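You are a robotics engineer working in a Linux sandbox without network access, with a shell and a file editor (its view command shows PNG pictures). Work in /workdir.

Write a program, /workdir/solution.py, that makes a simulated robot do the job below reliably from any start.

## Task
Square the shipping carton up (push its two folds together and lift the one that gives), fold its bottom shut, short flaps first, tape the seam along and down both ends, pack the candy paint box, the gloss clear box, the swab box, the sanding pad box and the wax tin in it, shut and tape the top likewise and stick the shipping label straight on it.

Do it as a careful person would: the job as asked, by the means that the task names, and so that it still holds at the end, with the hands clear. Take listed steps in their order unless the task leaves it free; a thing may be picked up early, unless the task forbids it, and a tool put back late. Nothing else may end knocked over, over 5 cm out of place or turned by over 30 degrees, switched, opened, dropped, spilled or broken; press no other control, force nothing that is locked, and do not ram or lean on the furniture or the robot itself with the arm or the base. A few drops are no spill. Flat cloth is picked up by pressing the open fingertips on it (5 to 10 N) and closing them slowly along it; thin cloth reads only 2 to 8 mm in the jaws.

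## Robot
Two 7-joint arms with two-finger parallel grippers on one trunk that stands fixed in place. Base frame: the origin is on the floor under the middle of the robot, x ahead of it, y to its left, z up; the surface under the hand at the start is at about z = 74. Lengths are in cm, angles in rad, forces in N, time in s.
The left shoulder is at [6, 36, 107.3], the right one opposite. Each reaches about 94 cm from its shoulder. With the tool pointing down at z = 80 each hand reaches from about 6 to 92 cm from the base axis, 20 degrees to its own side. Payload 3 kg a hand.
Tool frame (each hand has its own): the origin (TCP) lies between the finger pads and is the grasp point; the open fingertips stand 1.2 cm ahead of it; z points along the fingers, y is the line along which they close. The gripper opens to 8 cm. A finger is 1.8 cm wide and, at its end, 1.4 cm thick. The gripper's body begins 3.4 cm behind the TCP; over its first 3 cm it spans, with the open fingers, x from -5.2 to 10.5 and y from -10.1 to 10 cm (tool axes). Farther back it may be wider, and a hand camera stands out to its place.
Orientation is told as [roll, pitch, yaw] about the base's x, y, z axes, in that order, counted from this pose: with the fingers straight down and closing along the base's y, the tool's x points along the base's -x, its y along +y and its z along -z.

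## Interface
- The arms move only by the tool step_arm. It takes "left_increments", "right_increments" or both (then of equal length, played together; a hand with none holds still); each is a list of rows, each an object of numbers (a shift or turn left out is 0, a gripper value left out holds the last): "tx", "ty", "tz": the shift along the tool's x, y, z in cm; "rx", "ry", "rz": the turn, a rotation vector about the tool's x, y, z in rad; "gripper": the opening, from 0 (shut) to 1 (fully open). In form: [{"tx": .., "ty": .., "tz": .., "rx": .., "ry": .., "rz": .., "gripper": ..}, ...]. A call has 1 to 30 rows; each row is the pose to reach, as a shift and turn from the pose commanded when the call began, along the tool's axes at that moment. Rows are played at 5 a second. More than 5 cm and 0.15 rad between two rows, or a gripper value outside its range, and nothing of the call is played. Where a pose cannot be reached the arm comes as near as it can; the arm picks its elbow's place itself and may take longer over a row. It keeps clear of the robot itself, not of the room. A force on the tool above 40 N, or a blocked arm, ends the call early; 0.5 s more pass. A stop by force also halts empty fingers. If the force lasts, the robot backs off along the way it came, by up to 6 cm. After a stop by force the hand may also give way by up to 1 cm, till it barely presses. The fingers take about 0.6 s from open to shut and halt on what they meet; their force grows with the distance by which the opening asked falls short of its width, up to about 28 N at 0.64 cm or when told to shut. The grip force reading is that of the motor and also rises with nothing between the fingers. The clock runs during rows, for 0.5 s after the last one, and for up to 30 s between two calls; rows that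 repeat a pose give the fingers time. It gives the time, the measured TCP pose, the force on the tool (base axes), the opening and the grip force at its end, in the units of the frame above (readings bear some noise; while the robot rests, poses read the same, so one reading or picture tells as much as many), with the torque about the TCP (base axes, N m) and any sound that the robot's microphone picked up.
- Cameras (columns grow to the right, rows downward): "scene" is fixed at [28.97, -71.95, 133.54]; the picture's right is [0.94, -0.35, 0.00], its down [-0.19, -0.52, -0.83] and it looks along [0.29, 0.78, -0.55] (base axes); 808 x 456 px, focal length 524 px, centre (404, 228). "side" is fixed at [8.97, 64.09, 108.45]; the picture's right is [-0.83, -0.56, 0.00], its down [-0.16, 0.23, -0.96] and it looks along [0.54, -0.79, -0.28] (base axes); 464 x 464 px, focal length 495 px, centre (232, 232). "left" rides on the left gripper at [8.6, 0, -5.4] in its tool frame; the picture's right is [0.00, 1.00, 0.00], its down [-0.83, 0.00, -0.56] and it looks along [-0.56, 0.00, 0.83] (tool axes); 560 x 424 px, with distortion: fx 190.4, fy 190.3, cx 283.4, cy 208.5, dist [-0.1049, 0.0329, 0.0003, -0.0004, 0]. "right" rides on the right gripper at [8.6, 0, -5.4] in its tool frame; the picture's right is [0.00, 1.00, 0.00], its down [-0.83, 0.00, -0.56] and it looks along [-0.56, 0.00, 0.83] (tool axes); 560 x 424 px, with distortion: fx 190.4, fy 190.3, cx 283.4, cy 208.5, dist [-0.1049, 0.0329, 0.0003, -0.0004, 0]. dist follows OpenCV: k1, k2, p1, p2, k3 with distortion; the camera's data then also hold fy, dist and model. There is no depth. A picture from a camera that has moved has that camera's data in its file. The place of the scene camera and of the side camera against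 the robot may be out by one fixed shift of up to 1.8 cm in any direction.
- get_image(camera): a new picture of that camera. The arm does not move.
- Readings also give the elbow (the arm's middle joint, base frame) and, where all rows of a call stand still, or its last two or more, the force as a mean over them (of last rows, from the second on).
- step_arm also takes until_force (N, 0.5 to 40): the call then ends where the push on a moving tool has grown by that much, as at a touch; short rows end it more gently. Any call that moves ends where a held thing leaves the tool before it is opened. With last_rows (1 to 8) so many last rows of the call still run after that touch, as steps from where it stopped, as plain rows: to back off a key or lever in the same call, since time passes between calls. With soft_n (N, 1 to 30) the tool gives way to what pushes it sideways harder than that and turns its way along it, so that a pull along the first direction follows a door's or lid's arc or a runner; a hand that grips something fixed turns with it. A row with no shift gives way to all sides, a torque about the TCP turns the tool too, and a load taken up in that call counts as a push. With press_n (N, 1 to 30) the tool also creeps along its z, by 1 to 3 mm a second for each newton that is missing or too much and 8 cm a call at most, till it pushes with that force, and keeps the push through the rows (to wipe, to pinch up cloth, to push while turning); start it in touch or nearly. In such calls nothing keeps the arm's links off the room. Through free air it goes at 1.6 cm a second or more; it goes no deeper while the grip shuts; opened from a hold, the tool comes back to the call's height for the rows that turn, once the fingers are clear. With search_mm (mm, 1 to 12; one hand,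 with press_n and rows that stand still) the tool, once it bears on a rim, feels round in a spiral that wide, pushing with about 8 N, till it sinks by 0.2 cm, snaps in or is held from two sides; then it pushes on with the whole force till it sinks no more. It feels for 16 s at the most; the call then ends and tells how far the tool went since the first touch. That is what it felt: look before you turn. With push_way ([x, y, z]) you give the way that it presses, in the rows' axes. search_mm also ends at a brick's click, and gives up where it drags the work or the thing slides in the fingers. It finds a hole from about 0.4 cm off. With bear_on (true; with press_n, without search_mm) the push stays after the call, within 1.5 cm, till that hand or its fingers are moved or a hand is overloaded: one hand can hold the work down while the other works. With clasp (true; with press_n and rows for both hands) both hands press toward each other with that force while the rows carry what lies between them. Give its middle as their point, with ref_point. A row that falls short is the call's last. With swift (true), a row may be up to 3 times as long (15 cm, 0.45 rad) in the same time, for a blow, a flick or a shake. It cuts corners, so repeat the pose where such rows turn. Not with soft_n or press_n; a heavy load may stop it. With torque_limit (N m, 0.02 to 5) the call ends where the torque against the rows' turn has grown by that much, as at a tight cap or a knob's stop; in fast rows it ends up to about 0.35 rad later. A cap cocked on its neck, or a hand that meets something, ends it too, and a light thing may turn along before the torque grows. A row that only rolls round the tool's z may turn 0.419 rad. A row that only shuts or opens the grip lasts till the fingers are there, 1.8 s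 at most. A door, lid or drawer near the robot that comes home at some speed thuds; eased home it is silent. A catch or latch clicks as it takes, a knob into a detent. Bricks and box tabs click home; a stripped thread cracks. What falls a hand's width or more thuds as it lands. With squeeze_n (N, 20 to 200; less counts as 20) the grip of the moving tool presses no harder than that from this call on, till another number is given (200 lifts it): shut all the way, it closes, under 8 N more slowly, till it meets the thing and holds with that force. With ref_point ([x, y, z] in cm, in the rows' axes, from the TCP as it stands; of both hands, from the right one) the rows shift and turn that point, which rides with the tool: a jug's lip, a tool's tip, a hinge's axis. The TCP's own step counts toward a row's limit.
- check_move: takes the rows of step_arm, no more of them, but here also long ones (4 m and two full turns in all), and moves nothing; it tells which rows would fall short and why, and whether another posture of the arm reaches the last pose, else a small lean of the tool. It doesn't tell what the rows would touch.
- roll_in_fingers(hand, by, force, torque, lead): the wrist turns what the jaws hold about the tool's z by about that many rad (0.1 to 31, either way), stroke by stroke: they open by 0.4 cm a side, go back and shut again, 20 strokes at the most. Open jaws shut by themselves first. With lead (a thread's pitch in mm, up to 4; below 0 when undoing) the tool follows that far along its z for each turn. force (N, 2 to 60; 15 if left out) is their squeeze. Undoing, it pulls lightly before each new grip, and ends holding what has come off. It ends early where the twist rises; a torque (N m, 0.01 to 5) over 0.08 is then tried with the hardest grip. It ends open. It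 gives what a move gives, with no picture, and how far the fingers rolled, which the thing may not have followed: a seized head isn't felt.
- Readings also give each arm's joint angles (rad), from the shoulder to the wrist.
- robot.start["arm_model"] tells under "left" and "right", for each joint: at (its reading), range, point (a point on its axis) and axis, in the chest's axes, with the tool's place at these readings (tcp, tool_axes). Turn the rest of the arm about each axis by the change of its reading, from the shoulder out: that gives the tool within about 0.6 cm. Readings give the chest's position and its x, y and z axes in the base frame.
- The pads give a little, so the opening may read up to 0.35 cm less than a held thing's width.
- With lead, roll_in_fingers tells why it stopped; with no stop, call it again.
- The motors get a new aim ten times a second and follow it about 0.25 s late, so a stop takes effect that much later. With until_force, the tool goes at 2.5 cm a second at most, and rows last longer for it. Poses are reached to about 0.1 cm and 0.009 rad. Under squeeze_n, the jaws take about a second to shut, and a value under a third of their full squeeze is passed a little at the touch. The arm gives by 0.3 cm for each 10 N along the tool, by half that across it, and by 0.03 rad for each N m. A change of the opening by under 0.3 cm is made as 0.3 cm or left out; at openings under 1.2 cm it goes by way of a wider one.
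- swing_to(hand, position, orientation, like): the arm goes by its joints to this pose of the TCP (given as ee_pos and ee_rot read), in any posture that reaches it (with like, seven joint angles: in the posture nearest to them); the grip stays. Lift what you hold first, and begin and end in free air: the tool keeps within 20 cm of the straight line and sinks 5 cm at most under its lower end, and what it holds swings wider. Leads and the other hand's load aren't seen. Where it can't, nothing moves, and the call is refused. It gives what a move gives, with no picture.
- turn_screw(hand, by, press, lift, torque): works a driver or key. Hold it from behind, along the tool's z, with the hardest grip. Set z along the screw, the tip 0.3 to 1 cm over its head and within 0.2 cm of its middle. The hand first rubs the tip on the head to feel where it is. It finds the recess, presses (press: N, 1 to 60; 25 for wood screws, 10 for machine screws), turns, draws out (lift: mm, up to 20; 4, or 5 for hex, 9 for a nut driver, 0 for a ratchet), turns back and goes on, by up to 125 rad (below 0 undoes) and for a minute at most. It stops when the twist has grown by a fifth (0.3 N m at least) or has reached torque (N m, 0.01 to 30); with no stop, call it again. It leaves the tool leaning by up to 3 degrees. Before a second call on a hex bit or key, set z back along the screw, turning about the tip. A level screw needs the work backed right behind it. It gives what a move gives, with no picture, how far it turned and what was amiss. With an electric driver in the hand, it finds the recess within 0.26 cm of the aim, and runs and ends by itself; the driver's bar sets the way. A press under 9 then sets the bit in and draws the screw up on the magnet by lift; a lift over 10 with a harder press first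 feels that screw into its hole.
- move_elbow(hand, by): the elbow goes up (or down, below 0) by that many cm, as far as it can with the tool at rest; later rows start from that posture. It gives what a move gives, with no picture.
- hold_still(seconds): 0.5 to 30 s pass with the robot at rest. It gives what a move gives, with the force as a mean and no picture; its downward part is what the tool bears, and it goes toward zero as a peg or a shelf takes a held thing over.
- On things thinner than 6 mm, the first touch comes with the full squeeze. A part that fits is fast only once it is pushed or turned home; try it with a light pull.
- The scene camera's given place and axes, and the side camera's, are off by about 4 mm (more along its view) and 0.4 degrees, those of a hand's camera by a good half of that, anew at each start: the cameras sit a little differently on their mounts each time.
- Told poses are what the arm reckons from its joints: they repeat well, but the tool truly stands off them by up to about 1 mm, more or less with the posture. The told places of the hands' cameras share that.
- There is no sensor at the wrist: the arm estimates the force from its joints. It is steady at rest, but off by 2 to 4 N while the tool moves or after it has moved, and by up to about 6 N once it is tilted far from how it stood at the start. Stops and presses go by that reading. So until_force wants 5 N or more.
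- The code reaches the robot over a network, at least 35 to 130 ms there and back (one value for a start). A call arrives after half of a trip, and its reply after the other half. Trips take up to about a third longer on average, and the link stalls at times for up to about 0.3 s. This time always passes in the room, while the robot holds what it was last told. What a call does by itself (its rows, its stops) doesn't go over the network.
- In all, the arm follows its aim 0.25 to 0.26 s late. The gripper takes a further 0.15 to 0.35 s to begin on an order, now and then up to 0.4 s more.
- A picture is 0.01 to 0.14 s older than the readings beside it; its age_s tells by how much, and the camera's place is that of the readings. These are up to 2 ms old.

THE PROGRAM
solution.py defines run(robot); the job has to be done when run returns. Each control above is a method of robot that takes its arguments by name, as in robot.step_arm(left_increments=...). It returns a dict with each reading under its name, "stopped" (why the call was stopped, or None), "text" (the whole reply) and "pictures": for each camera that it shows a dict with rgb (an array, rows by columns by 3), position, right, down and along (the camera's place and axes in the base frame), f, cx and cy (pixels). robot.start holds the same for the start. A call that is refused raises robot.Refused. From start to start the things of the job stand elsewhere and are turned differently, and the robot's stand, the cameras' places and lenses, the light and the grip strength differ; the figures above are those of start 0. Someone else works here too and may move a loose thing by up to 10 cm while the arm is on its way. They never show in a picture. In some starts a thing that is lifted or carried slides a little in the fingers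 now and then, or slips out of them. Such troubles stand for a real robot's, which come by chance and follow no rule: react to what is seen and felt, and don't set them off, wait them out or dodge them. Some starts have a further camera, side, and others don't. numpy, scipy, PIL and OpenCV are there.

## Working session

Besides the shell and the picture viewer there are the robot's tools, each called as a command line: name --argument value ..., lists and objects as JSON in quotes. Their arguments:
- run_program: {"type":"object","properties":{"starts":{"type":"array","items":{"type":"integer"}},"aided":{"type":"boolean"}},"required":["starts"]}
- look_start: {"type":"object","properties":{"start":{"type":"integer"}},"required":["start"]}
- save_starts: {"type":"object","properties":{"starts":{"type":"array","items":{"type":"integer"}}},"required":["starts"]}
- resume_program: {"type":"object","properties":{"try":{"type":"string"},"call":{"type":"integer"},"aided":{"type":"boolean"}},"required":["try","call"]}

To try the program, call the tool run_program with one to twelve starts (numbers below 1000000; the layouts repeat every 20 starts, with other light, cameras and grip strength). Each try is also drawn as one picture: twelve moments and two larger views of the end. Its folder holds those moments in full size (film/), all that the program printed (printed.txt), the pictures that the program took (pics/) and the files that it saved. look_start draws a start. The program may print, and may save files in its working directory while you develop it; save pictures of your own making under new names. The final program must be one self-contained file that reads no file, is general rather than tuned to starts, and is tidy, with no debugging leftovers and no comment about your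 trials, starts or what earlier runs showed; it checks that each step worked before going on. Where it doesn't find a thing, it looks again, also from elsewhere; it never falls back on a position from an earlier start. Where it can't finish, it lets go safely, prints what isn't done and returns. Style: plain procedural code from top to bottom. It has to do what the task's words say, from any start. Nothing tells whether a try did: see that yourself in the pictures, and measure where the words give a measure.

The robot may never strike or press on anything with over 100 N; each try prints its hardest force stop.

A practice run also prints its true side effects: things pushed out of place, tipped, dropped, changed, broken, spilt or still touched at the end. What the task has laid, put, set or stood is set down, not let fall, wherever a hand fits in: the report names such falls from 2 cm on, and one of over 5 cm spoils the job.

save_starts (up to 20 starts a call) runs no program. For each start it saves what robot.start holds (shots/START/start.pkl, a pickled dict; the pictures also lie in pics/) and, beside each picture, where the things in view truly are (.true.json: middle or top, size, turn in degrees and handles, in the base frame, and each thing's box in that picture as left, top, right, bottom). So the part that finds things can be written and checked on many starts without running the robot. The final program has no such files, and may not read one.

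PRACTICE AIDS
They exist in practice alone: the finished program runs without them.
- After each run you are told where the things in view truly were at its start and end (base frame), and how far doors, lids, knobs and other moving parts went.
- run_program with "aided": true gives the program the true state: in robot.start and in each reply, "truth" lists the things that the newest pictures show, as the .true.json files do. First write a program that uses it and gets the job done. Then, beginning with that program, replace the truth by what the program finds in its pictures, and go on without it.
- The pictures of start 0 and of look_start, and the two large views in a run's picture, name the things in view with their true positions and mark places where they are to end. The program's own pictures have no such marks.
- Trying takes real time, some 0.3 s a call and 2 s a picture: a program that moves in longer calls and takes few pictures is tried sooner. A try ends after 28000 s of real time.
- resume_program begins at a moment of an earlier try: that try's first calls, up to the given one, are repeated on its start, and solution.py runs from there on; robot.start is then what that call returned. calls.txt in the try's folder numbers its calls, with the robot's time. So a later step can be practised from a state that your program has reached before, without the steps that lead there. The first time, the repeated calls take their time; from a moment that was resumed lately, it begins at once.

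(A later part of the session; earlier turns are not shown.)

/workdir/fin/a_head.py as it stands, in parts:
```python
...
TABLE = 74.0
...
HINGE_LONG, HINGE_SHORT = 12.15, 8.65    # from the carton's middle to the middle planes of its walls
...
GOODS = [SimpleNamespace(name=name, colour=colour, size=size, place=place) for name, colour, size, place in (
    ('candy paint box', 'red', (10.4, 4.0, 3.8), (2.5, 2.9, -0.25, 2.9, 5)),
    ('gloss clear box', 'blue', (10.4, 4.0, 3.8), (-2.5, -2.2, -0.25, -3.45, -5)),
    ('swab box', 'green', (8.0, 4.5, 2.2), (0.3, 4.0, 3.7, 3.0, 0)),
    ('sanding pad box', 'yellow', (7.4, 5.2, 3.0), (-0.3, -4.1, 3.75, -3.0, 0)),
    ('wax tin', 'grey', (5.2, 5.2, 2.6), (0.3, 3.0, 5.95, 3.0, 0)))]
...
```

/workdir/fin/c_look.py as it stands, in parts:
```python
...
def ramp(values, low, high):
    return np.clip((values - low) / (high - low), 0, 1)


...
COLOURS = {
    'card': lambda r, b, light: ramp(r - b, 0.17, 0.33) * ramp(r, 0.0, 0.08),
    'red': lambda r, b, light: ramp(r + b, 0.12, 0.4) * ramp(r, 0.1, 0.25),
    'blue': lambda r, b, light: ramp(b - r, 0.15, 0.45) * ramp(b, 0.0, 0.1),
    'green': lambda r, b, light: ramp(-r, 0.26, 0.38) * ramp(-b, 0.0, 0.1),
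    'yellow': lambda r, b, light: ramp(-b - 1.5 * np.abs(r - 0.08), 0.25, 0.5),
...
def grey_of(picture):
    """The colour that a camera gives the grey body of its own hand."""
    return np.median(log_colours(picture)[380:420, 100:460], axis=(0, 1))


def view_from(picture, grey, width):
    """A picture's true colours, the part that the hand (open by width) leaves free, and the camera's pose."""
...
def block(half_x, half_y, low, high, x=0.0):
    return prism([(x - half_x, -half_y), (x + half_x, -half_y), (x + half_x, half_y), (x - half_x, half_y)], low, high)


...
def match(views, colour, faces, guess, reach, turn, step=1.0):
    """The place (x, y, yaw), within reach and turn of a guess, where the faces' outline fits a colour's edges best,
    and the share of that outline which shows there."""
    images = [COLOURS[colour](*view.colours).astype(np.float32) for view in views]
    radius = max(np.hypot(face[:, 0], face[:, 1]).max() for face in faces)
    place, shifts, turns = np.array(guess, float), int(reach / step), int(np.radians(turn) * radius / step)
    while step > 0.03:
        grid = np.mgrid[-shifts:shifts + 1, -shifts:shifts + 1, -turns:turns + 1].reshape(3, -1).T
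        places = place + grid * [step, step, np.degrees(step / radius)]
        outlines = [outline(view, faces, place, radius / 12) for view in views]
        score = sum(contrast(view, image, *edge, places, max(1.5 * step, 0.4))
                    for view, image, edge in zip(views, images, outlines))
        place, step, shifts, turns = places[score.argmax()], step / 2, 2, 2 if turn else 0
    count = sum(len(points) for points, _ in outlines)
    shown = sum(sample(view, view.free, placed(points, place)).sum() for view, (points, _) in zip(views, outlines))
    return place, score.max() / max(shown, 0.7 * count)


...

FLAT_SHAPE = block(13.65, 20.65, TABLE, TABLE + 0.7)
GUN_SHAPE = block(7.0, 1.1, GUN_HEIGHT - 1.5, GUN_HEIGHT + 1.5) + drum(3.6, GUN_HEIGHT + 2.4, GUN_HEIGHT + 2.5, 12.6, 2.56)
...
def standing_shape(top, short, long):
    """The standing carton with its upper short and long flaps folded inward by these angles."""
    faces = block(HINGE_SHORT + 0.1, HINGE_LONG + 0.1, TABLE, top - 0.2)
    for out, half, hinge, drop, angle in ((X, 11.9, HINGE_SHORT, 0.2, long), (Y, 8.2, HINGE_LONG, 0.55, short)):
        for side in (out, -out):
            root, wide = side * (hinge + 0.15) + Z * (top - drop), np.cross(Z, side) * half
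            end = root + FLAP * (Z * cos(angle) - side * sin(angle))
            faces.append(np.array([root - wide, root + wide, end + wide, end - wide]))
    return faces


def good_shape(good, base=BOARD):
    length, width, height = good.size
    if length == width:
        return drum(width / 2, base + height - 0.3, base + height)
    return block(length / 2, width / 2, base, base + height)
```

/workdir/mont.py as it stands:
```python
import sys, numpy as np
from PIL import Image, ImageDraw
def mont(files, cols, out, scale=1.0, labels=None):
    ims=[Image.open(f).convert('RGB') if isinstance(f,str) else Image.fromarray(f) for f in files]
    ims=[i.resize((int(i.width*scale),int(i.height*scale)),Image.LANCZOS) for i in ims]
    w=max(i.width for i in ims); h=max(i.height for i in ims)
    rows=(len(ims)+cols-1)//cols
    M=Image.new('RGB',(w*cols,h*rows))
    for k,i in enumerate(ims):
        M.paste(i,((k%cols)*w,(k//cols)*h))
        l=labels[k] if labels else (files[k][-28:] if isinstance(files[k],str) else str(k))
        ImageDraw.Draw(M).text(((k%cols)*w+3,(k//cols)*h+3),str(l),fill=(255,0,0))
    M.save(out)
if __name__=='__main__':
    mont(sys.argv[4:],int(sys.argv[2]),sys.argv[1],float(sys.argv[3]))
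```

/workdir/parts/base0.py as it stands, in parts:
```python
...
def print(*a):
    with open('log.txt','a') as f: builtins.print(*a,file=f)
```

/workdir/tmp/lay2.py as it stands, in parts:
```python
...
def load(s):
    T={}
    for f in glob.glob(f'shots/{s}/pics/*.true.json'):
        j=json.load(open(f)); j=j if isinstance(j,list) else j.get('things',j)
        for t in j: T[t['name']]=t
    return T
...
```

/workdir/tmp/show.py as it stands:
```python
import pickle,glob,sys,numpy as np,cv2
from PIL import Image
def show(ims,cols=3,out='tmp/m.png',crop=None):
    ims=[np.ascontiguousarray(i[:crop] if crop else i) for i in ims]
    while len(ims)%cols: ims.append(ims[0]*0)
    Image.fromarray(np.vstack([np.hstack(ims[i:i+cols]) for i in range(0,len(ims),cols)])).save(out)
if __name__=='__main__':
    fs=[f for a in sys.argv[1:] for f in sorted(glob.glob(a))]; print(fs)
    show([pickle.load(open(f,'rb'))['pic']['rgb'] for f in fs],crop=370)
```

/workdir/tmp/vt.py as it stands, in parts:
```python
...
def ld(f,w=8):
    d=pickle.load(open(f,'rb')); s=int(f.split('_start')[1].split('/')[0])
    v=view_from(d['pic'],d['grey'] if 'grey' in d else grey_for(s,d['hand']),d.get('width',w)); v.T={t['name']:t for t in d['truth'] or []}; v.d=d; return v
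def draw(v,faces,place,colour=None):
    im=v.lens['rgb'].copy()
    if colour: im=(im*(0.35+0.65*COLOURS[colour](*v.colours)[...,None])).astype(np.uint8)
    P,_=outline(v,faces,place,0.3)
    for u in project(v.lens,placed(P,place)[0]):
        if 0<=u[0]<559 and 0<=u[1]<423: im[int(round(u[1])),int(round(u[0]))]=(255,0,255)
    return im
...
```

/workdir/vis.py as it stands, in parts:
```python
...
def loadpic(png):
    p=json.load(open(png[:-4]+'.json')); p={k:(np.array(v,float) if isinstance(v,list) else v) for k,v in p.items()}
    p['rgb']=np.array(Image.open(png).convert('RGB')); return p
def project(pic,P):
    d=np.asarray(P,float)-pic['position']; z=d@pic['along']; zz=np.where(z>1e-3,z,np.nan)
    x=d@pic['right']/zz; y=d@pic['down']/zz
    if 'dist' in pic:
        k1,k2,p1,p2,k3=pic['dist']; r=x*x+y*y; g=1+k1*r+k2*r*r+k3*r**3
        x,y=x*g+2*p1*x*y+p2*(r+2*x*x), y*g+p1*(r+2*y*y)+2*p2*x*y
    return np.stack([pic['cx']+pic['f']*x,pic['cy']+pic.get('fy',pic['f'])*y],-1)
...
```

```bash
cd /workdir; cat tmp/ld.py; cat vis.py | head -60; for d in 043_start0 043_start7 046_start4 047_start4 050_start4 051_start4 053_start4; do echo $d $(ls runs/$d | grep pkl | tr '\n' ' '); done; cat shots/0/pics/000_scene.true.json | head -c 3500
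```

```text
# load fin parts as a module for offline use
import glob,sys,types,pickle,numpy as np
sys.path.insert(0,'/workdir'); sys.path.insert(0,'/workdir/tmp')
src=''.join(open(f).read() for f in sorted(glob.glob('/workdir/fin/[a-y]_*.py')))
exec(compile(src,'fin','exec'))
import kin
np.set_printoptions(precision=2,suppress=True,linewidth=200)
def dls(h,p,R,q,it=8):
    m=kin.M[h]; lo,hi=m['rng'].T; q=np.array(q,float)
    for k in range(it):
        a,B,P,A=kin.fk(h,q); e=np.r_[(p-a)/100,Rotation.from_matrix(R@B.T).as_rotvec()]
        if k and np.linalg.norm(e)<1e-4: break
        J=np.vstack([np.cross(A,a-P).T/100,A.T]); d=J.T@np.linalg.inv(J@J.T+1e-6*np.eye(6))@e
        q=np.clip(q+d*min(1,.3/np.abs(d).max()),lo,hi)
    return q,np.linalg.norm(e)
def LOG(*a): print(*a)
import numpy as np, cv2, pickle, json, glob
from PIL import Image, ImageDraw
from mont import mont
def loadpic(png):
    p=json.load(open(png[:-4]+'.json')); p={k:(np.array(v,float) if isinstance(v,list) else v) for k,v in p.items()}
    p['rgb']=np.array(Image.open(png).convert('RGB')); return p
def project(pic,P):
    d=np.asarray(P,float)-pic['position']; z=d@pic['along']; zz=np.where(z>1e-3,z,np.nan)
    x=d@pic['right']/zz; y=d@pic['down']/zz
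    if 'dist' in pic:
        k1,k2,p1,p2,k3=pic['dist']; r=x*x+y*y; g=1+k1*r+k2*r*r+k3*r**3
        x,y=x*g+2*p1*x*y+p2*(r+2*x*x), y*g+p1*(r+2*y*y)+2*p2*x*y
    return np.stack([pic['cx']+pic['f']*x,pic['cy']+pic.get('fy',pic['f'])*y],-1)
def rays(pic,uv):
    uv=np.asarray(uv,float); xd=(uv[...,0]-pic['cx'])/pic['f']; yd=(uv[...,1]-pic['cy'])/pic.get('fy',pic['f']); x,y=xd,yd
    if 'dist' in pic:
        k1,k2,p1,p2,k3=pic['dist']
        for _ in range(25):
            r=x*x+y*y; g=1+k1*r+k2*r*r+k3*r**3
            x,y=(xd-2*p1*x*y-p2*(r+2*x*x))/g,(yd-p1*(r+2*y*y)-2*p2*x*y)/g
    return x[...,None]*pic['right']+y[...,None]*pic['down']+pic['along']
def onz(pic,uv,z):
    r=rays(pic,uv); return pic['position']+r*((z-pic['position'][2])/r[...,2])[...,None]
def ortho(pic,o,u,v,ur,vr,res=10,grid=0):
    a=np.arange(ur[0],ur[1],1/res); b=np.arange(vr[0],vr[1],1/res)
    P=np.array(o,float)+a[None,:,None]*np.array(u,float)+b[:,None,None]*np.array(v,float)
    m=np.nan_to_num(project(pic,P),nan=-9).astype(np.float32)
    im=cv2.remap(pic['rgb'],m[...,0],m[...,1],cv2.INTER_CUBIC)
    if grid:
        ov=im.copy()
        for g in np.arange(np.ceil(ur[0]/grid)*grid,ur[1],grid):
            x=int(round((g-ur[0])*res)); cv2.line(ov,(x,0),(x,im.shape[0]),(0,0,255),1); cv2.putText(im,f'{g:g}',(x+1,im.shape[0]-4),0,.35,(255,255,0),1)
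        for g in np.arange(np.ceil(vr[0]/grid)*grid,vr[1],grid):
            y=int(round((g-vr[0])*res)); cv2.line(ov,(0,y),(im.shape[1],y),(0,0,255),1); cv2.putText(im,f'{g:g}',(2,y-1),0,.35,(255,255,0),1)
        im=cv2.addWeighted(im,.75,ov,.25,0)
    return im
def tri(obs):
    A=np.zeros((3,3)); b=np.zeros(3); L=[]
    for pic,uv in obs:
        r=rays(pic,np.array(uv,float)); r/=np.linalg.norm(r); M=np.eye(3)-np.outer(r,r); A+=M; b+=M@pic['position']; L.append((M,pic['position']))
    p=np.linalg.solve(A,b); return p,[round(float(np.linalg.norm(M@(p-c))),2) for M,c in L]
043_start0 v001_flat_right.pkl v002_flat_right.pkl
043_start7 v001_flat_right.pkl v002_flat_right.pkl
046_start4 v001_flat_right.pkl v002_flat_right.pkl v003_lying_left.pkl v004_lying_right.pkl v005_stand_left.pkl v006_stand_right.pkl v007_short_left.pkl v008_short_right.pkl
047_start4 v001_flat_right.pkl v002_flat_right.pkl v003_lying_left.pkl v004_lying_right.pkl v005_Bopen_left.pkl v006_Bopen_right.pkl v007_Bshort_left.pkl v008_Bshort_right.pkl v009_Blong_left.pkl v010_Blong_right.pkl v011_gun_right.pkl v012_gun_right.pkl v013_heldgun_right.pkl v014_heldgun_right.pkl v015_heldgun_right.pkl
050_start4 v001_Btaped_left.pkl v002_Btaped_right.pkl v003_upright_left.pkl v004_upright_right.pkl v005_good_left.pkl v006_good_left.pkl v007_held_left.pkl v008_packed_left.pkl v009_good_left.pkl v010_good_left.pkl v011_held_left.pkl v012_packed_left.pkl v013_good_left.pkl v014_good_left.pkl v015_held_left.pkl v016_packed_left.pkl v017_good_left.pkl v018_good_left.pkl v019_held_left.pkl v020_packed_left.pkl v021_good_left.pkl
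051_start4 v001_good_left.pkl v002_good_left.pkl v003_held_left.pkl v004_packed_left.pkl v005_Topen_left.pkl v006_Topen_right.pkl v007_Tshort_left.pkl v008_Tshort_right.pkl
053_start4 v001_good_left.pkl v002_good_left.pkl v003_held_left.pkl v004_packed_left.pkl v005_good_left.pkl v006_good_left.pkl v007_held_left.pkl v008_packed_left.pkl v009_good_left.pkl v010_good_left.pkl v011_held_left.pkl v012_packed_left.pkl v013_good_left.pkl v014_good_left.pkl v015_held_left.pkl v016_packed_left.pkl v017_good_left.pkl v018_good_left.pkl v019_held_left.pkl v020_packed_left.pkl v021_Topen_left.pkl v022_Topen_right.pkl v023_Tshort_left.pkl v024_Tshort_right.pkl v025_Tlong_left.pkl v026_Tlong_right.pkl v027_gun_right.pkl v028_gun_right.pkl v029_heldgun_right.pkl v030_heldgun_right.pkl
{"time_s": 0.0, "things": [{"name": "shipping carton", "centre": [53.0, -6.8, 74.2], "size": [24.0, 10.1, 0.4], "yaw": -113.0, "tilt": 0, "foot_top_z": [74.0, 74.3]}, {"name": "candy paint box", "centre": [42.0, 25.0, 76.7], "size": [10.4, 4.0, 3.8], "yaw": 0.0, "tilt": 0, "foot_top_z": [74.8, 78.6], "box": [283, 183, 337, 215]}, {"name": "shipping carton inside", "top": [48.9, -5.0, 82.8], "size": [22.8, 15.8], "yaw": -113.0}, {"name": "gloss clear box", "centre": [58.0, 24.9, 76.7], "size": [10.4, 4.0, 3.8], "yaw": 0.0, "tilt": 0, "foot_top_z": [74.8, 78.6], "box": [356, 171, 406, 202]}, {"name": "swab box", "centre": [40.4, 15.0, 75.9], "size": [8.0, 4.5, 2.2], "yaw": 0.0, "tilt": 0, "foot_top_z": [74.8, 77.0], "box": [291, 214, 336, 243]}, {"name": "sanding pad box", "centre": [51.7, 15.0, 76.3], "size": [7.4, 5.2, 3.0], "yaw": 0.0, "tilt": 0, "foot_top_z": [74.8, 77.8], "box": [347, 201, 389, 232]}, {"name": "wax tin", "centre": [62.1, 14.9, 76.1], "size": [5.2, 5.2, 2.6], "yaw": -90.0, "tilt": 0,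 "foot_top_z": [74.8, 77.4], "box": [403, 196, 428, 219]}, {"name": "shipping label", "centre": [68.5, -29.9, 81.5], "size": [7.6, 11.4, 0.0], "yaw": -95.0, "tilt": 0, "foot_top_z": [81.4, 81.6], "box": [523, 300, 623, 353]}, {"name": "goods board", "centre": [51.0, 19.5, 74.4], "size": [18.0, 31.0, 0.8], "yaw": -90.0, "tilt": 0, "foot_top_z": [74.0, 74.8], "box": [278, 181, 442, 254]}, {"name": "shipping carton back top flap", "centre": [54.9, -26.1, 75.2], "handles": [[58.1, -27.5, 75.2]], "moves": "turns", "axis": [0.4, 0.92, 0.0], "pivot": [51.0, -24.4, 75.2], "now": 0.0, "shut_open": [90.0, 0.0], "box": [440, 305, 506, 433]}, {"name": "shipping carton back wall", "centre": [46.3, -22.4, 75.2], "moves": "turns", "axis": [-0.92, 0.4, 0.0], "pivot": [41.6, -33.4, 75.0], "now": 178.0, "shut_open": [90.0, 0.0], "box": [361, 301, 442, 433]}, {"name": "shipping carton front top flap", "centre": [61.7, -10.5, 74.2], "handles": [[64.8, -11.9, 74.2]], "moves": "turns", "axis": [-0.4, -0.92, 0.0], "pivot": [57.7, -8.8, 74.2], "now": 0.0, "shut_open": [90.0, 0.0], "box": [441, 250, 492, 307]}, {"name": "label feeder", "centre": [71.1, -30.1, 77.7], "size": [12.0, 11.8, 7.5], "yaw": -95.0, "tilt": 0, "foot_top_z": [74.0, 81.5], "box": [530, 289, 648, 395]}, {"name": "shipping carton right top flap", "centre": [53.2, -29.1, 74.5], "handles": [[56.4, -30.5, 74.5]], "moves": "turns", "axis": [-0.4, -0.92, 0.03], "pivot": [49.2, -27.4, 74.5], "now": -0.0, "shut_open": [90.0, 0.0], "box": [441, 431, 485, 435]}, {"name": "shipping carton left top flap", "centre": [62.7, -7.1, 74.9], "handles": [[65.9, -8.5, 74.9]], "moves": "turns", "axis": [0.4, 0.92, -0.03], "pivot": [58.7, -5.4, 74.9], "now": 0.0, "shut_open": [90.0, 0.0], "box": [438, 247, 490, 306]}, {"name": "shipping carton right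 wall", "centre": [44.9, -25.6, 74.5], "moves": "turns", "axis": [-0.92, 0.4, 0.0], "pivot": [48.3, -17.8, 74.3], "now": 2.0, "shut_open": [90.0, 0.0], "box": [364, 429, 438, 435]}]}
```

View /workdir/start0/pics/000_scene.png

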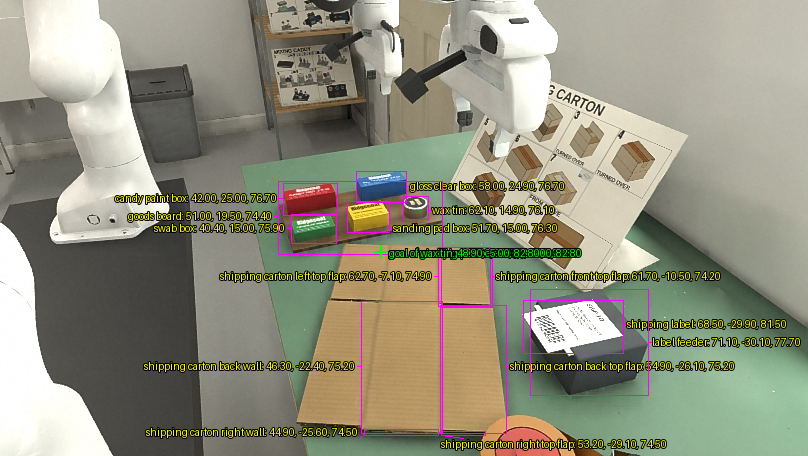

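```bash
cd /workdir; python3 - <<'E'
s=open('fin/c_look.py').read()
s=s.replace("images = [COLOURS[colour](*view.colours).astype(np.float32) for view in views]","images = [cv2.GaussianBlur(COLOURS[colour](*view.colours).astype(np.float32), (0, 0), 1.2) for view in views]")
s=s.replace("FLAT_SHAPE = block(13.65, 20.65, TABLE, TABLE + 0.7)","FLAT_SHAPE = block(13.75, 20.3, TABLE, TABLE + 0.7)")
s=s.replace("""    faces = block(HINGE_SHORT + 0.1, HINGE_LONG + 0.1, TABLE, top - 0.2)
    for out, half, hinge, drop, angle in ((X, 11.9, HINGE_SHORT, 0.2, long), (Y, 8.2, HINGE_LONG, 0.55, short)):
        for side in (out, -out):
            root, wide = side * (hinge + 0.15) + Z * (top - drop), np.cross(Z, side) * half""","""    faces = block(HINGE_SHORT + 0.15, HINGE_LONG + 0.15, TABLE, top - 0.2)
    for out, half, hinge, drop, angle in ((X, 11.9, HINGE_SHORT, 0.25, long), (Y, 8.2, HINGE_LONG, 0.55, short)):
        for side in (out, -out):
            root, wide = side * (hinge + 0.1) + Z * (top - drop), np.cross(Z, side) * half""")
open('fin/c_look.py','w').write(s)
E
cat > tmp/g3.py <<'E'
exec(open('/workdir/tmp/vt.py').read())
ims=[]
fs=sorted(glob.glob('/workdir/runs/053_start4/v*good_left.pkl'))
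for i,f in enumerate(fs):
    g=GOODS[i//2]; v=ld(f, 8 if i%2==0 and i==0 else g.size[1]+(2.4 if i%2 else .5)); t=v.T[g.name]
    t0=time.time()
    if i%2==0: p,q=match([v],g.colour,good_shape(g),(50,19.5,0),20,0 if 'tin' in g.name else 90,1.0)
    else: p,q=match([v],g.colour,good_shape(g),p,3,0 if 'tin' in g.name else 15,.5)
    print(g.name,p,round(q,2),p[:2]-t['centre'][:2],(p[2]-t['yaw']+90)%180-90,round(time.time()-t0,1))
    ims.append(draw(v,good_shape(g),p,g.colour))
show(ims,4,crop=370)
E
python3 tmp/g3.py
```

```text
candy paint box [ 41.25  27.19 -14.14] 0.78 [-0.15  0.09] -0.14049049729955243 0.8
candy paint box [ 41.38  27.16 -14.14] 0.89 [-0.02  0.06] -0.14049049729955243 0.0
gloss clear box [ 56.97  23.38 -13.5 ] 0.66 [0.07 0.07] 0.5022590707595214 0.8
gloss clear box [ 56.97  23.28 -14.14] 0.95 [ 0.07 -0.02] -0.14049049729955243 0.0
swab box [ 37.41  17.81 -14.44] 0.62 [-0.19  0.01] -0.4350874433681611 0.7
swab box [ 37.56  17.75 -14.04] 0.42 [-0.04 -0.05] -0.04494994489876092 0.0
sanding pad box [ 48.41  15.03 -13.86] 0.63 [-0.09 -0.07] 0.14220787840608295 0.9
sanding pad box [ 48.56  15.06 -14.25] 0.89 [ 0.06 -0.04] -0.25372903935374325 0.0
wax tin [58.59 12.53  0.  ] 0.6 [-0.01 -0.07] -76.0 0.1
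wax tin [58.62 12.59  0.  ] 0.87 [ 0.02 -0.01] -76.0 0.0
```

View /workdir/tmp/m.png

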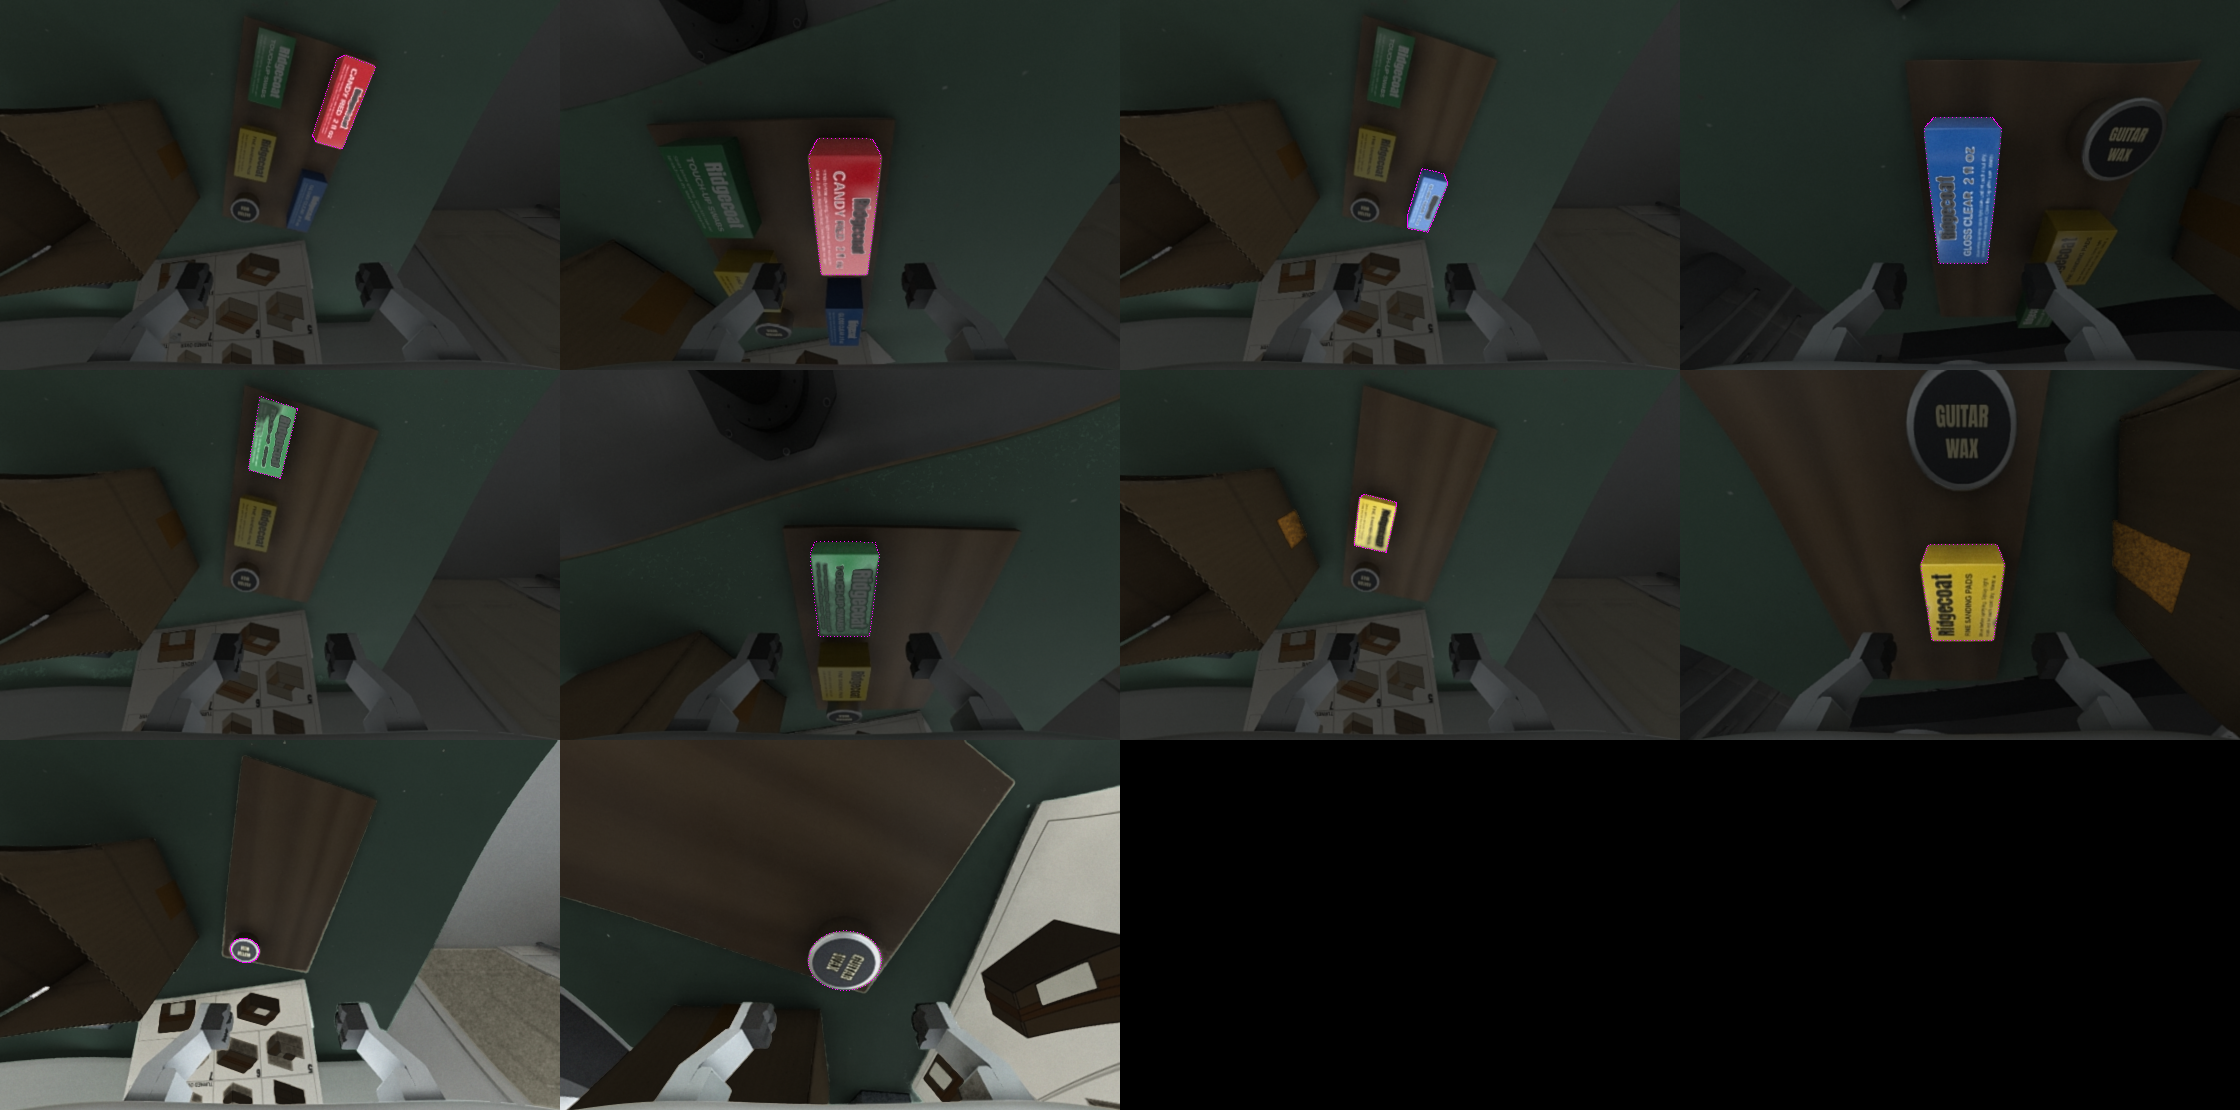

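```bash
cd /workdir; python3 - <<'E'
s=open('fin/c_look.py').read()
s=s.replace("'green': lambda r, b, light: ramp(-r, 0.26, 0.38) * ramp(-b, 0.0, 0.1),","'green': lambda r, b, light: ramp(-r, 0.0, 0.38) * ramp(-b, -0.05, 0.05),")
open('fin/c_look.py','w').write(s)
E
cat > tmp/g4.py <<'E'
exec(open('/workdir/tmp/vt.py').read())
def shot(s,h):
    p=loadpic(f'/workdir/shots/{s}/pics/000_{h}.png'); v=view_from(p,grey_of(p),8)
    v.T={t['name']:t for c in ('scene','left','right') for t in json.load(open(f'/workdir/shots/{s}/pics/000_{c}.true.json'))['things']}
    return v
if __name__=='__main__':
  ims=[]
  for s in range(40):
    v=shot(s,'left'); out=f'{s:2d} cam {v.position.round(0)}'
    for g in GOODS:
        t=v.T[g.name]; u=project(v.lens,np.array(t['centre']))
        if not(20<u[0]<540 and 20<u[1]<240): out+=' |      --     '; continue
        p,q=match([v],g.colour,good_shape(g),(50,19.5,0),20,0 if 'tin' in g.name else 90,1.0)
        e=np.linalg.norm(p[:2]-t['centre'][:2]); a=0 if 'tin' in g.name else (p[2]-t['yaw']+90)%180-90
        out+=f' |{q:.2f} {e:4.1f} {a:3.0f}'
        if (e>.6 or abs(a)>3 or q<.35) and len(ims)<12: ims.append(draw(v,good_shape(g),p,g.colour))
    print(out)
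  if ims: show(ims,4,crop=370)
E
python3 tmp/g4.py
```

```text
 0 cam [ 51.  30. 105.] |      --      |0.76  0.5   0 |      --      |0.80  0.4   0 |0.66  0.5   0
 1 cam [ 44.  20. 111.] |0.71  0.2  -0 |0.61  0.1  -0 |0.61  0.2  -1 |0.66  0.2  -0 |0.54  0.3   0
 2 cam [ 50.  28. 106.] |      --      |0.70  0.5  -1 |      --      |0.76  0.5  -0 |0.66  0.4   0
 3 cam [ 46.  19. 106.] |      --      |0.72  0.2   0 |      --      |0.75  0.3   1 |0.60  0.2   0
 4 cam [ 47.  32. 110.] |0.75  0.1  -0 |0.70  0.1  -0 |      --      |0.74  0.3  -1 |0.56  0.2   0
 5 cam [ 38.  21. 109.] |0.72  0.2   0 |0.58  0.3   1 |0.71  0.2   0 |0.59  0.2   0 |0.57  0.1   0
 6 cam [ 46.  21. 106.] |0.73  0.4  -0 |0.66  0.4  -0 |0.71  0.3  -0 |0.75  0.3  -0 |0.53  0.2   0
 7 cam [ 50.  22. 112.] |      --      |0.70  0.1  -0 |      --      |0.73  0.2  -0 |0.61  0.1   0
 8 cam [ 50.  29. 111.] |      --      |0.69  0.3  -1 |      --      |0.70  0.5  -0 |0.51  0.4   0
 9 cam [ 36.  26. 106.] |0.70  0.2   1 |0.65  0.3   1 |0.75  0.2   1 |0.68  0.2   1 |0.62  0.2   0
10 cam [ 40.  18. 113.] |0.69  0.4  -0 |0.56  0.3  -0 |0.64  0.3  -0 |0.60  0.3  -0 |0.42  0.4   0
11 cam [ 50.  30. 109.] |      --      |0.74  0.3   0 |      --      |0.74  0.3  -0 |0.56  0.3   0
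12 cam [ 43.  19. 104.] |0.51  2.4  -0 |0.72  0.3  -0 |0.71  0.2  -0 |0.75  0.2  -0 |0.70  0.3   0
13 cam [ 46.  27. 113.] |0.61  0.3  -1 |0.64  0.3   0 |0.68  0.6   1 |0.64  0.6   0 |0.52  0.4   0
14 cam [ 45.  24. 109.] |0.52  1.4   0 |0.65  0.6   0 |0.68  0.3   1 |0.69  0.3   0 |0.48  0.5   0
15 cam [ 42.  22. 112.] |0.64  0.5   0 |0.58  0.3   0 |0.60  0.5  -0 |0.66  0.5   0 |0.46  0.4   0
16 cam [ 41.  26. 106.] |0.67  0.4  -0 |0.68  0.1   0 |0.72  0.4  -0 |0.66  0.4   0 |0.59  0.2   0
17 cam [ 42.  27. 113.] |0.67  0.1   0 |0.57  0.1   0 |0.58  0.2  -0 |0.67  0.2   0 |0.58  0.2   0
18 cam [ 54.  30. 111.] |      --      |0.73  0.3   0 |      --      |0.77  0.2   0 |0.65  0.2   0
19 cam [ 41.  21. 107.] |0.74  0.2   1 |0.62  0.4   1 |0.65  0.3   0 |0.65  0.3   1 |0.57  0.4   0
20 cam [ 40.  26. 105.] |0.75  0.3  -0 |0.64  0.3  -0 |0.76  0.3  -0 |0.70  0.4  -0 |0.61  0.4   0
21 cam [ 54.  29. 103.] |      --      |0.72  0.2  -1 |      --      |0.83  0.4  -0 |0.69  0.2   0
22 cam [ 42.  28. 108.] |0.71  0.1  -0 |0.65  0.0  -0 |0.68  0.1  -1 |0.71  0.2  -0 |0.58  0.2   0
23 cam [ 51.  27. 113.] |      --      |0.65  0.2   0 |      --      |0.70  0.4   0 |0.51  0.2   0
24 cam [ 50.  21. 107.] |      --      |0.73  0.3   0 |      --      |0.78  0.3   0 |0.67  0.3   0
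25 cam [ 50.  29. 114.] |0.69  0.6   1 |0.61  0.5   0 |0.64  0.5   2 |0.64  0.4   2 |0.51  0.4   0
26 cam [ 42.  23. 104.] |0.78  0.2  -0 |0.67  0.2  -0 |0.68  0.3  -0 |0.72  0.2  -0 |0.61  0.1   0
27 cam [ 42.  17. 106.] |0.79  0.1   1 |0.68  0.1   1 |0.58  0.3  -1 |0.67  0.1  -0 |0.50  0.1   0
28 cam [ 48.  34. 110.] |0.75  0.2  -0 |0.69  0.1  -1 |0.71  0.3   1 |0.71  0.3  -1 |0.58  0.2   0
29 cam [ 53.  26. 109.] |      --      |0.74  0.2  -0 |      --      |0.67  0.3   1 |0.67  0.3   0
30 cam [ 41.  20. 114.] |0.70  0.7  -0 |0.54  0.6   0 |0.64  0.7  -0 |0.50  0.6   2 |0.57  0.6   0
31 cam [ 43.  31. 104.] |0.77  0.4   0 |0.75  0.3   0 |0.83  0.5   1 |0.68  0.4   0 |0.63  0.2   0
32 cam [ 43.  18. 108.] |0.74  0.3   0 |0.69  0.3  -0 |0.65  0.5  -0 |0.64  0.4  -0 |0.50  0.3   0
33 cam [ 42.  21. 113.] |0.69  0.3   1 |0.59  0.2   0 |0.62  0.3  -0 |0.65  0.3   0 |0.52  0.3   0
34 cam [ 40.  27. 113.] |0.61  0.2   0 |0.58  0.1   0 |0.69  0.2   0 |0.64  0.2   1 |0.51  0.1   0
35 cam [ 40.  18. 111.] |0.70  0.5   0 |0.62  0.3   0 |0.67  0.4  -0 |0.62  0.4   2 |0.54  0.4   0
36 cam [ 53.  28. 106.] |      --      |0.75  0.5   0 |      --      |0.74  0.3   0 |0.62  0.6   0
37 cam [ 39.  22. 112.] |0.64  0.6  -0 |0.57  0.6  -0 |0.65  0.6  -0 |0.61  0.6   1 |0.57  0.7   0
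38 cam [ 44.  25. 113.] |0.68  0.3  -0 |0.60  0.4   0 |0.65  0.4   0 |0.67  0.4  -0 |0.57  0.3   0
39 cam [ 47.  26. 112.] |0.69  0.4   0 |0.65  0.3   0 |0.62  0.2   0 |0.67  0.2   0 |0.55  0.3   0
```

```bash
cd /workdir; cat > tmp/g5.py <<'E'
__name__='x'
exec(open('/workdir/tmp/g4.py').read())
ims=[];im2=[]
for s in range(40):
    v=shot(s,'right'); out=f'{s:2d} cam {v.position.round(0)}'
    t=v.T['shipping label']; u=project(v.lens,np.array(t['centre']))
    if 20<u[0]<540 and 20<u[1]<225:
        p,q=match([v],'white',LABEL_SHAPE,(69,-28.5,0),10,35,1.0)
        e=p[:2]-t['centre'][:2]; a=(p[2]-t['yaw'])%180-90
        out+=f' label {q:.2f} {e} {a:4.1f}'
        if len(ims)<6: ims.append(draw(v,LABEL_SHAPE,p,'white'))
    t=v.T.get('red tape gun')
    if t:
      u=project(v.lens,np.array(t['handles'][0]))
      if 20<u[0]<540 and 30<u[1]<240:
        p,q=match([v],'red',GUN_SHAPE,(41,-48,0),10,35,1.0)
        e=p[:2]-t['handles'][0][:2]; a=(p[2]-t['yaw']+90)%180-90
        out+=f' gun {q:.2f} {e} {a:4.1f}'
        if len(im2)<3: im2.append(draw(v,GUN_SHAPE,p,'red'))
    print(out)
for f in sorted(glob.glob('/workdir/runs/047_start4/v*_gun_right.pkl'))+sorted(glob.glob('/workdir/runs/053_start4/v*_gun_right.pkl'))[:1]:
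    v=ld(f); t=v.T['red tape gun']; p,q=match([v],'red',GUN_SHAPE,(41,-48,0),10,35,1.0)
    print(q,p[:2]-t['handles'][0][:2],p[2]-t['yaw']); im2.append(draw(v,GUN_SHAPE,p,'red'))
show(ims+im2,3,crop=370)
E
python3 tmp/g5.py
```

```text
 0 cam [ 49. -19. 114.] label 0.62 [-0.38 -0.04]  0.0
 1 cam [ 47. -21. 114.] label 0.58 [-0.43 -0.03]  0.1 gun 0.69 [0.21 0.21]  0.3
 2 cam [ 42. -21. 110.]
 3 cam [ 40. -19. 105.]
 4 cam [ 44. -26. 107.] gun 0.73 [0.23 0.  ]  0.4
 5 cam [ 42. -22. 108.]
 6 cam [ 59. -19. 109.] label 0.71 [0.17 0.07] -0.5
 7 cam [ 52. -31. 107.] label 0.63 [ 0.46 -0.24] -0.4
 8 cam [ 41. -24. 103.] gun 0.71 [ 0.15 -0.06]  0.5
 9 cam [ 50. -24. 109.] label 0.65 [ 0.08 -0.2 ] -0.6
10 cam [ 56. -22. 113.] label 0.69 [-0.37  0.07] -0.5
11 cam [ 43. -21. 111.]
12 cam [ 47. -25. 109.] label 0.63 [-0.1  -0.08]  0.3
13 cam [ 43. -15. 104.]
14 cam [ 54. -23. 107.] label 0.63 [-0.44  0.34]  0.3
15 cam [ 48. -26. 105.]
16 cam [ 39. -22. 111.]
17 cam [ 44. -19. 111.]
18 cam [ 51. -23. 110.] label 0.63 [-0.34  0.09]  0.0
19 cam [ 50. -26. 111.] label 0.59 [-0.12  0.25]  0.0
20 cam [ 54. -26. 107.] label 0.67 [-0.19  0.06]  0.0
21 cam [ 45. -28. 114.] label 0.56 [-0.28 -0.5 ]  0.1 gun 0.67 [ 0.09 -0.38]  0.2
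22 cam [ 42. -23. 112.]
23 cam [ 48. -26. 112.] label 0.64 [ 0.66 -0.09]  0.5 gun 0.71 [1.03 0.16]  0.0
24 cam [ 39. -23. 108.]
25 cam [ 50. -19. 114.] label 0.58 [ 0.12 -0.19] -0.9
26 cam [ 49. -22. 114.] label 0.60 [-0.46  0.07] -0.3
27 cam [ 54. -23. 113.] label 0.66 [0.03 0.01] -0.4
28 cam [ 54. -29. 113.] label 0.62 [-0.28 -0.2 ] -0.2
29 cam [ 44. -24. 107.] gun 0.71 [ 0.45 -0.12]  0.6
30 cam [ 41. -15. 107.]
31 cam [ 44. -15. 109.]
32 cam [ 48. -27. 111.] label 0.60 [0.21 0.07]  0.6
33 cam [ 41. -15. 110.]
34 cam [ 45. -25. 107.] gun 0.73 [0.38 0.31]  0.8
35 cam [ 49. -17. 104.]
36 cam [ 47. -19. 106.]
37 cam [ 51. -28. 103.]
38 cam [ 47. -18. 113.] label 0.60 [-0.5   0.22]  0.0
39 cam [ 46. -24. 111.] label 0.63 [-0.34 -0.31]  0.0 gun 0.71 [ 0.23 -0.03]  0.6
0.7337103 [ 0.11 -0.03] -0.014327921397160104
0.88840693 [ 0.04 -0.09] -0.014327921397160104
0.7267845 [ 0.17 -0.09] 0.8973680643114141
```

View /workdir/tmp/m.png

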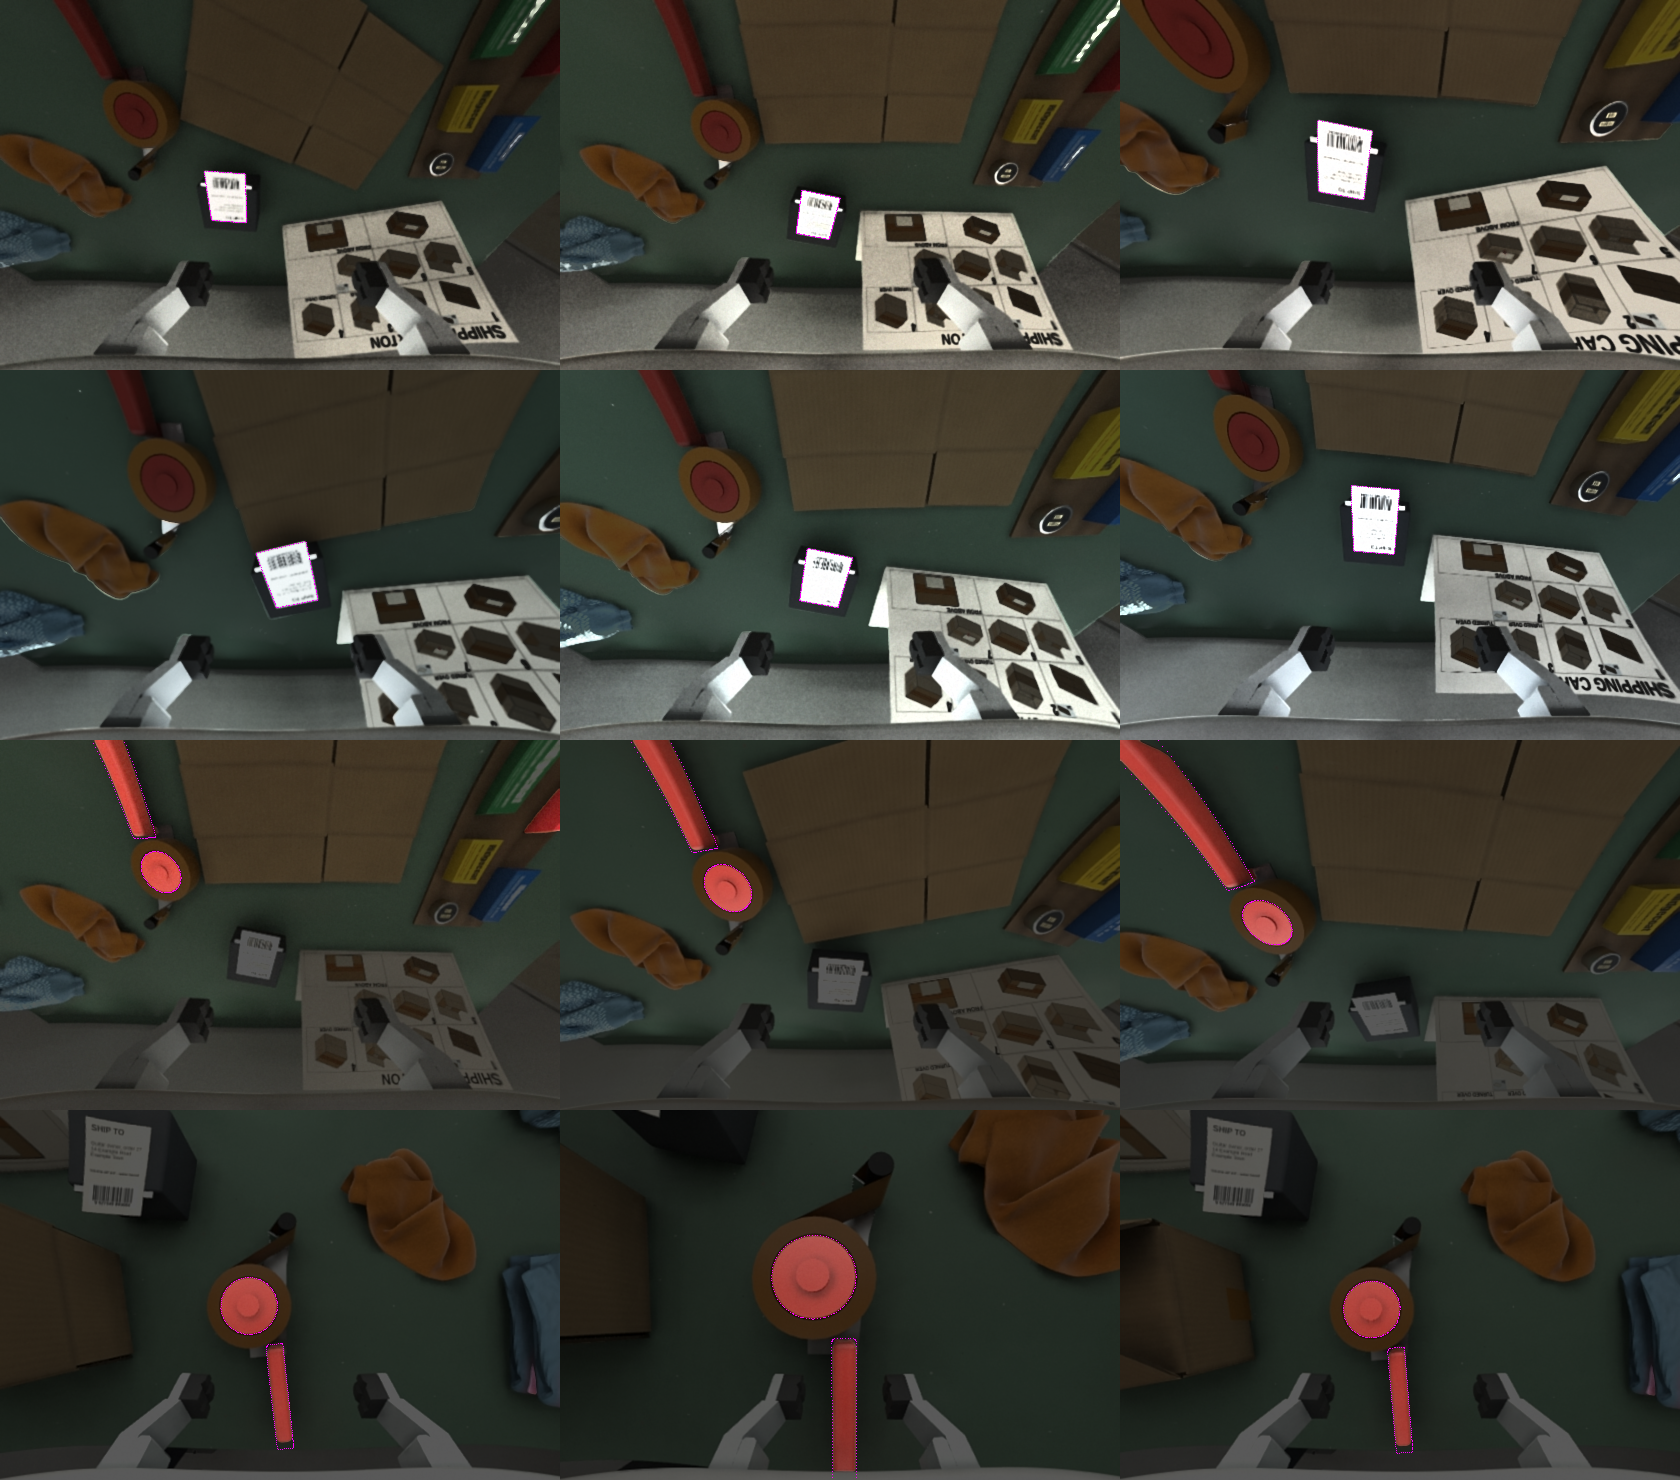

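```bash
cd /workdir; python3 tmp/show.py 'runs/047_start4/v*heldgun*' 'runs/053_start4/v*heldgun*' 'runs/053_start4/v003*'; grep -h '^gun' runs/047_start4/log.txt runs/053_start4/log.txt
```

```text
['runs/047_start4/v013_heldgun_right.pkl', 'runs/047_start4/v014_heldgun_right.pkl', 'runs/047_start4/v015_heldgun_right.pkl', 'runs/053_start4/v029_heldgun_right.pkl', 'runs/053_start4/v030_heldgun_right.pkl', 'runs/053_start4/v003_held_left.pkl']
gun 35.3 [4.94, 0.0, 1.04] 1.71 2.19
gun 35.36 [5.01, 0.0, 1.06] 1.79 2.19
gun 35.25 [5.13, 0.0, 1.09] 1.72 2.19
gun 34.49 [4.93, 0.0, 1.01] 1.7 2.19
gun 35.47 [5.01, 0.0, 1.05] 1.71 2.19
```

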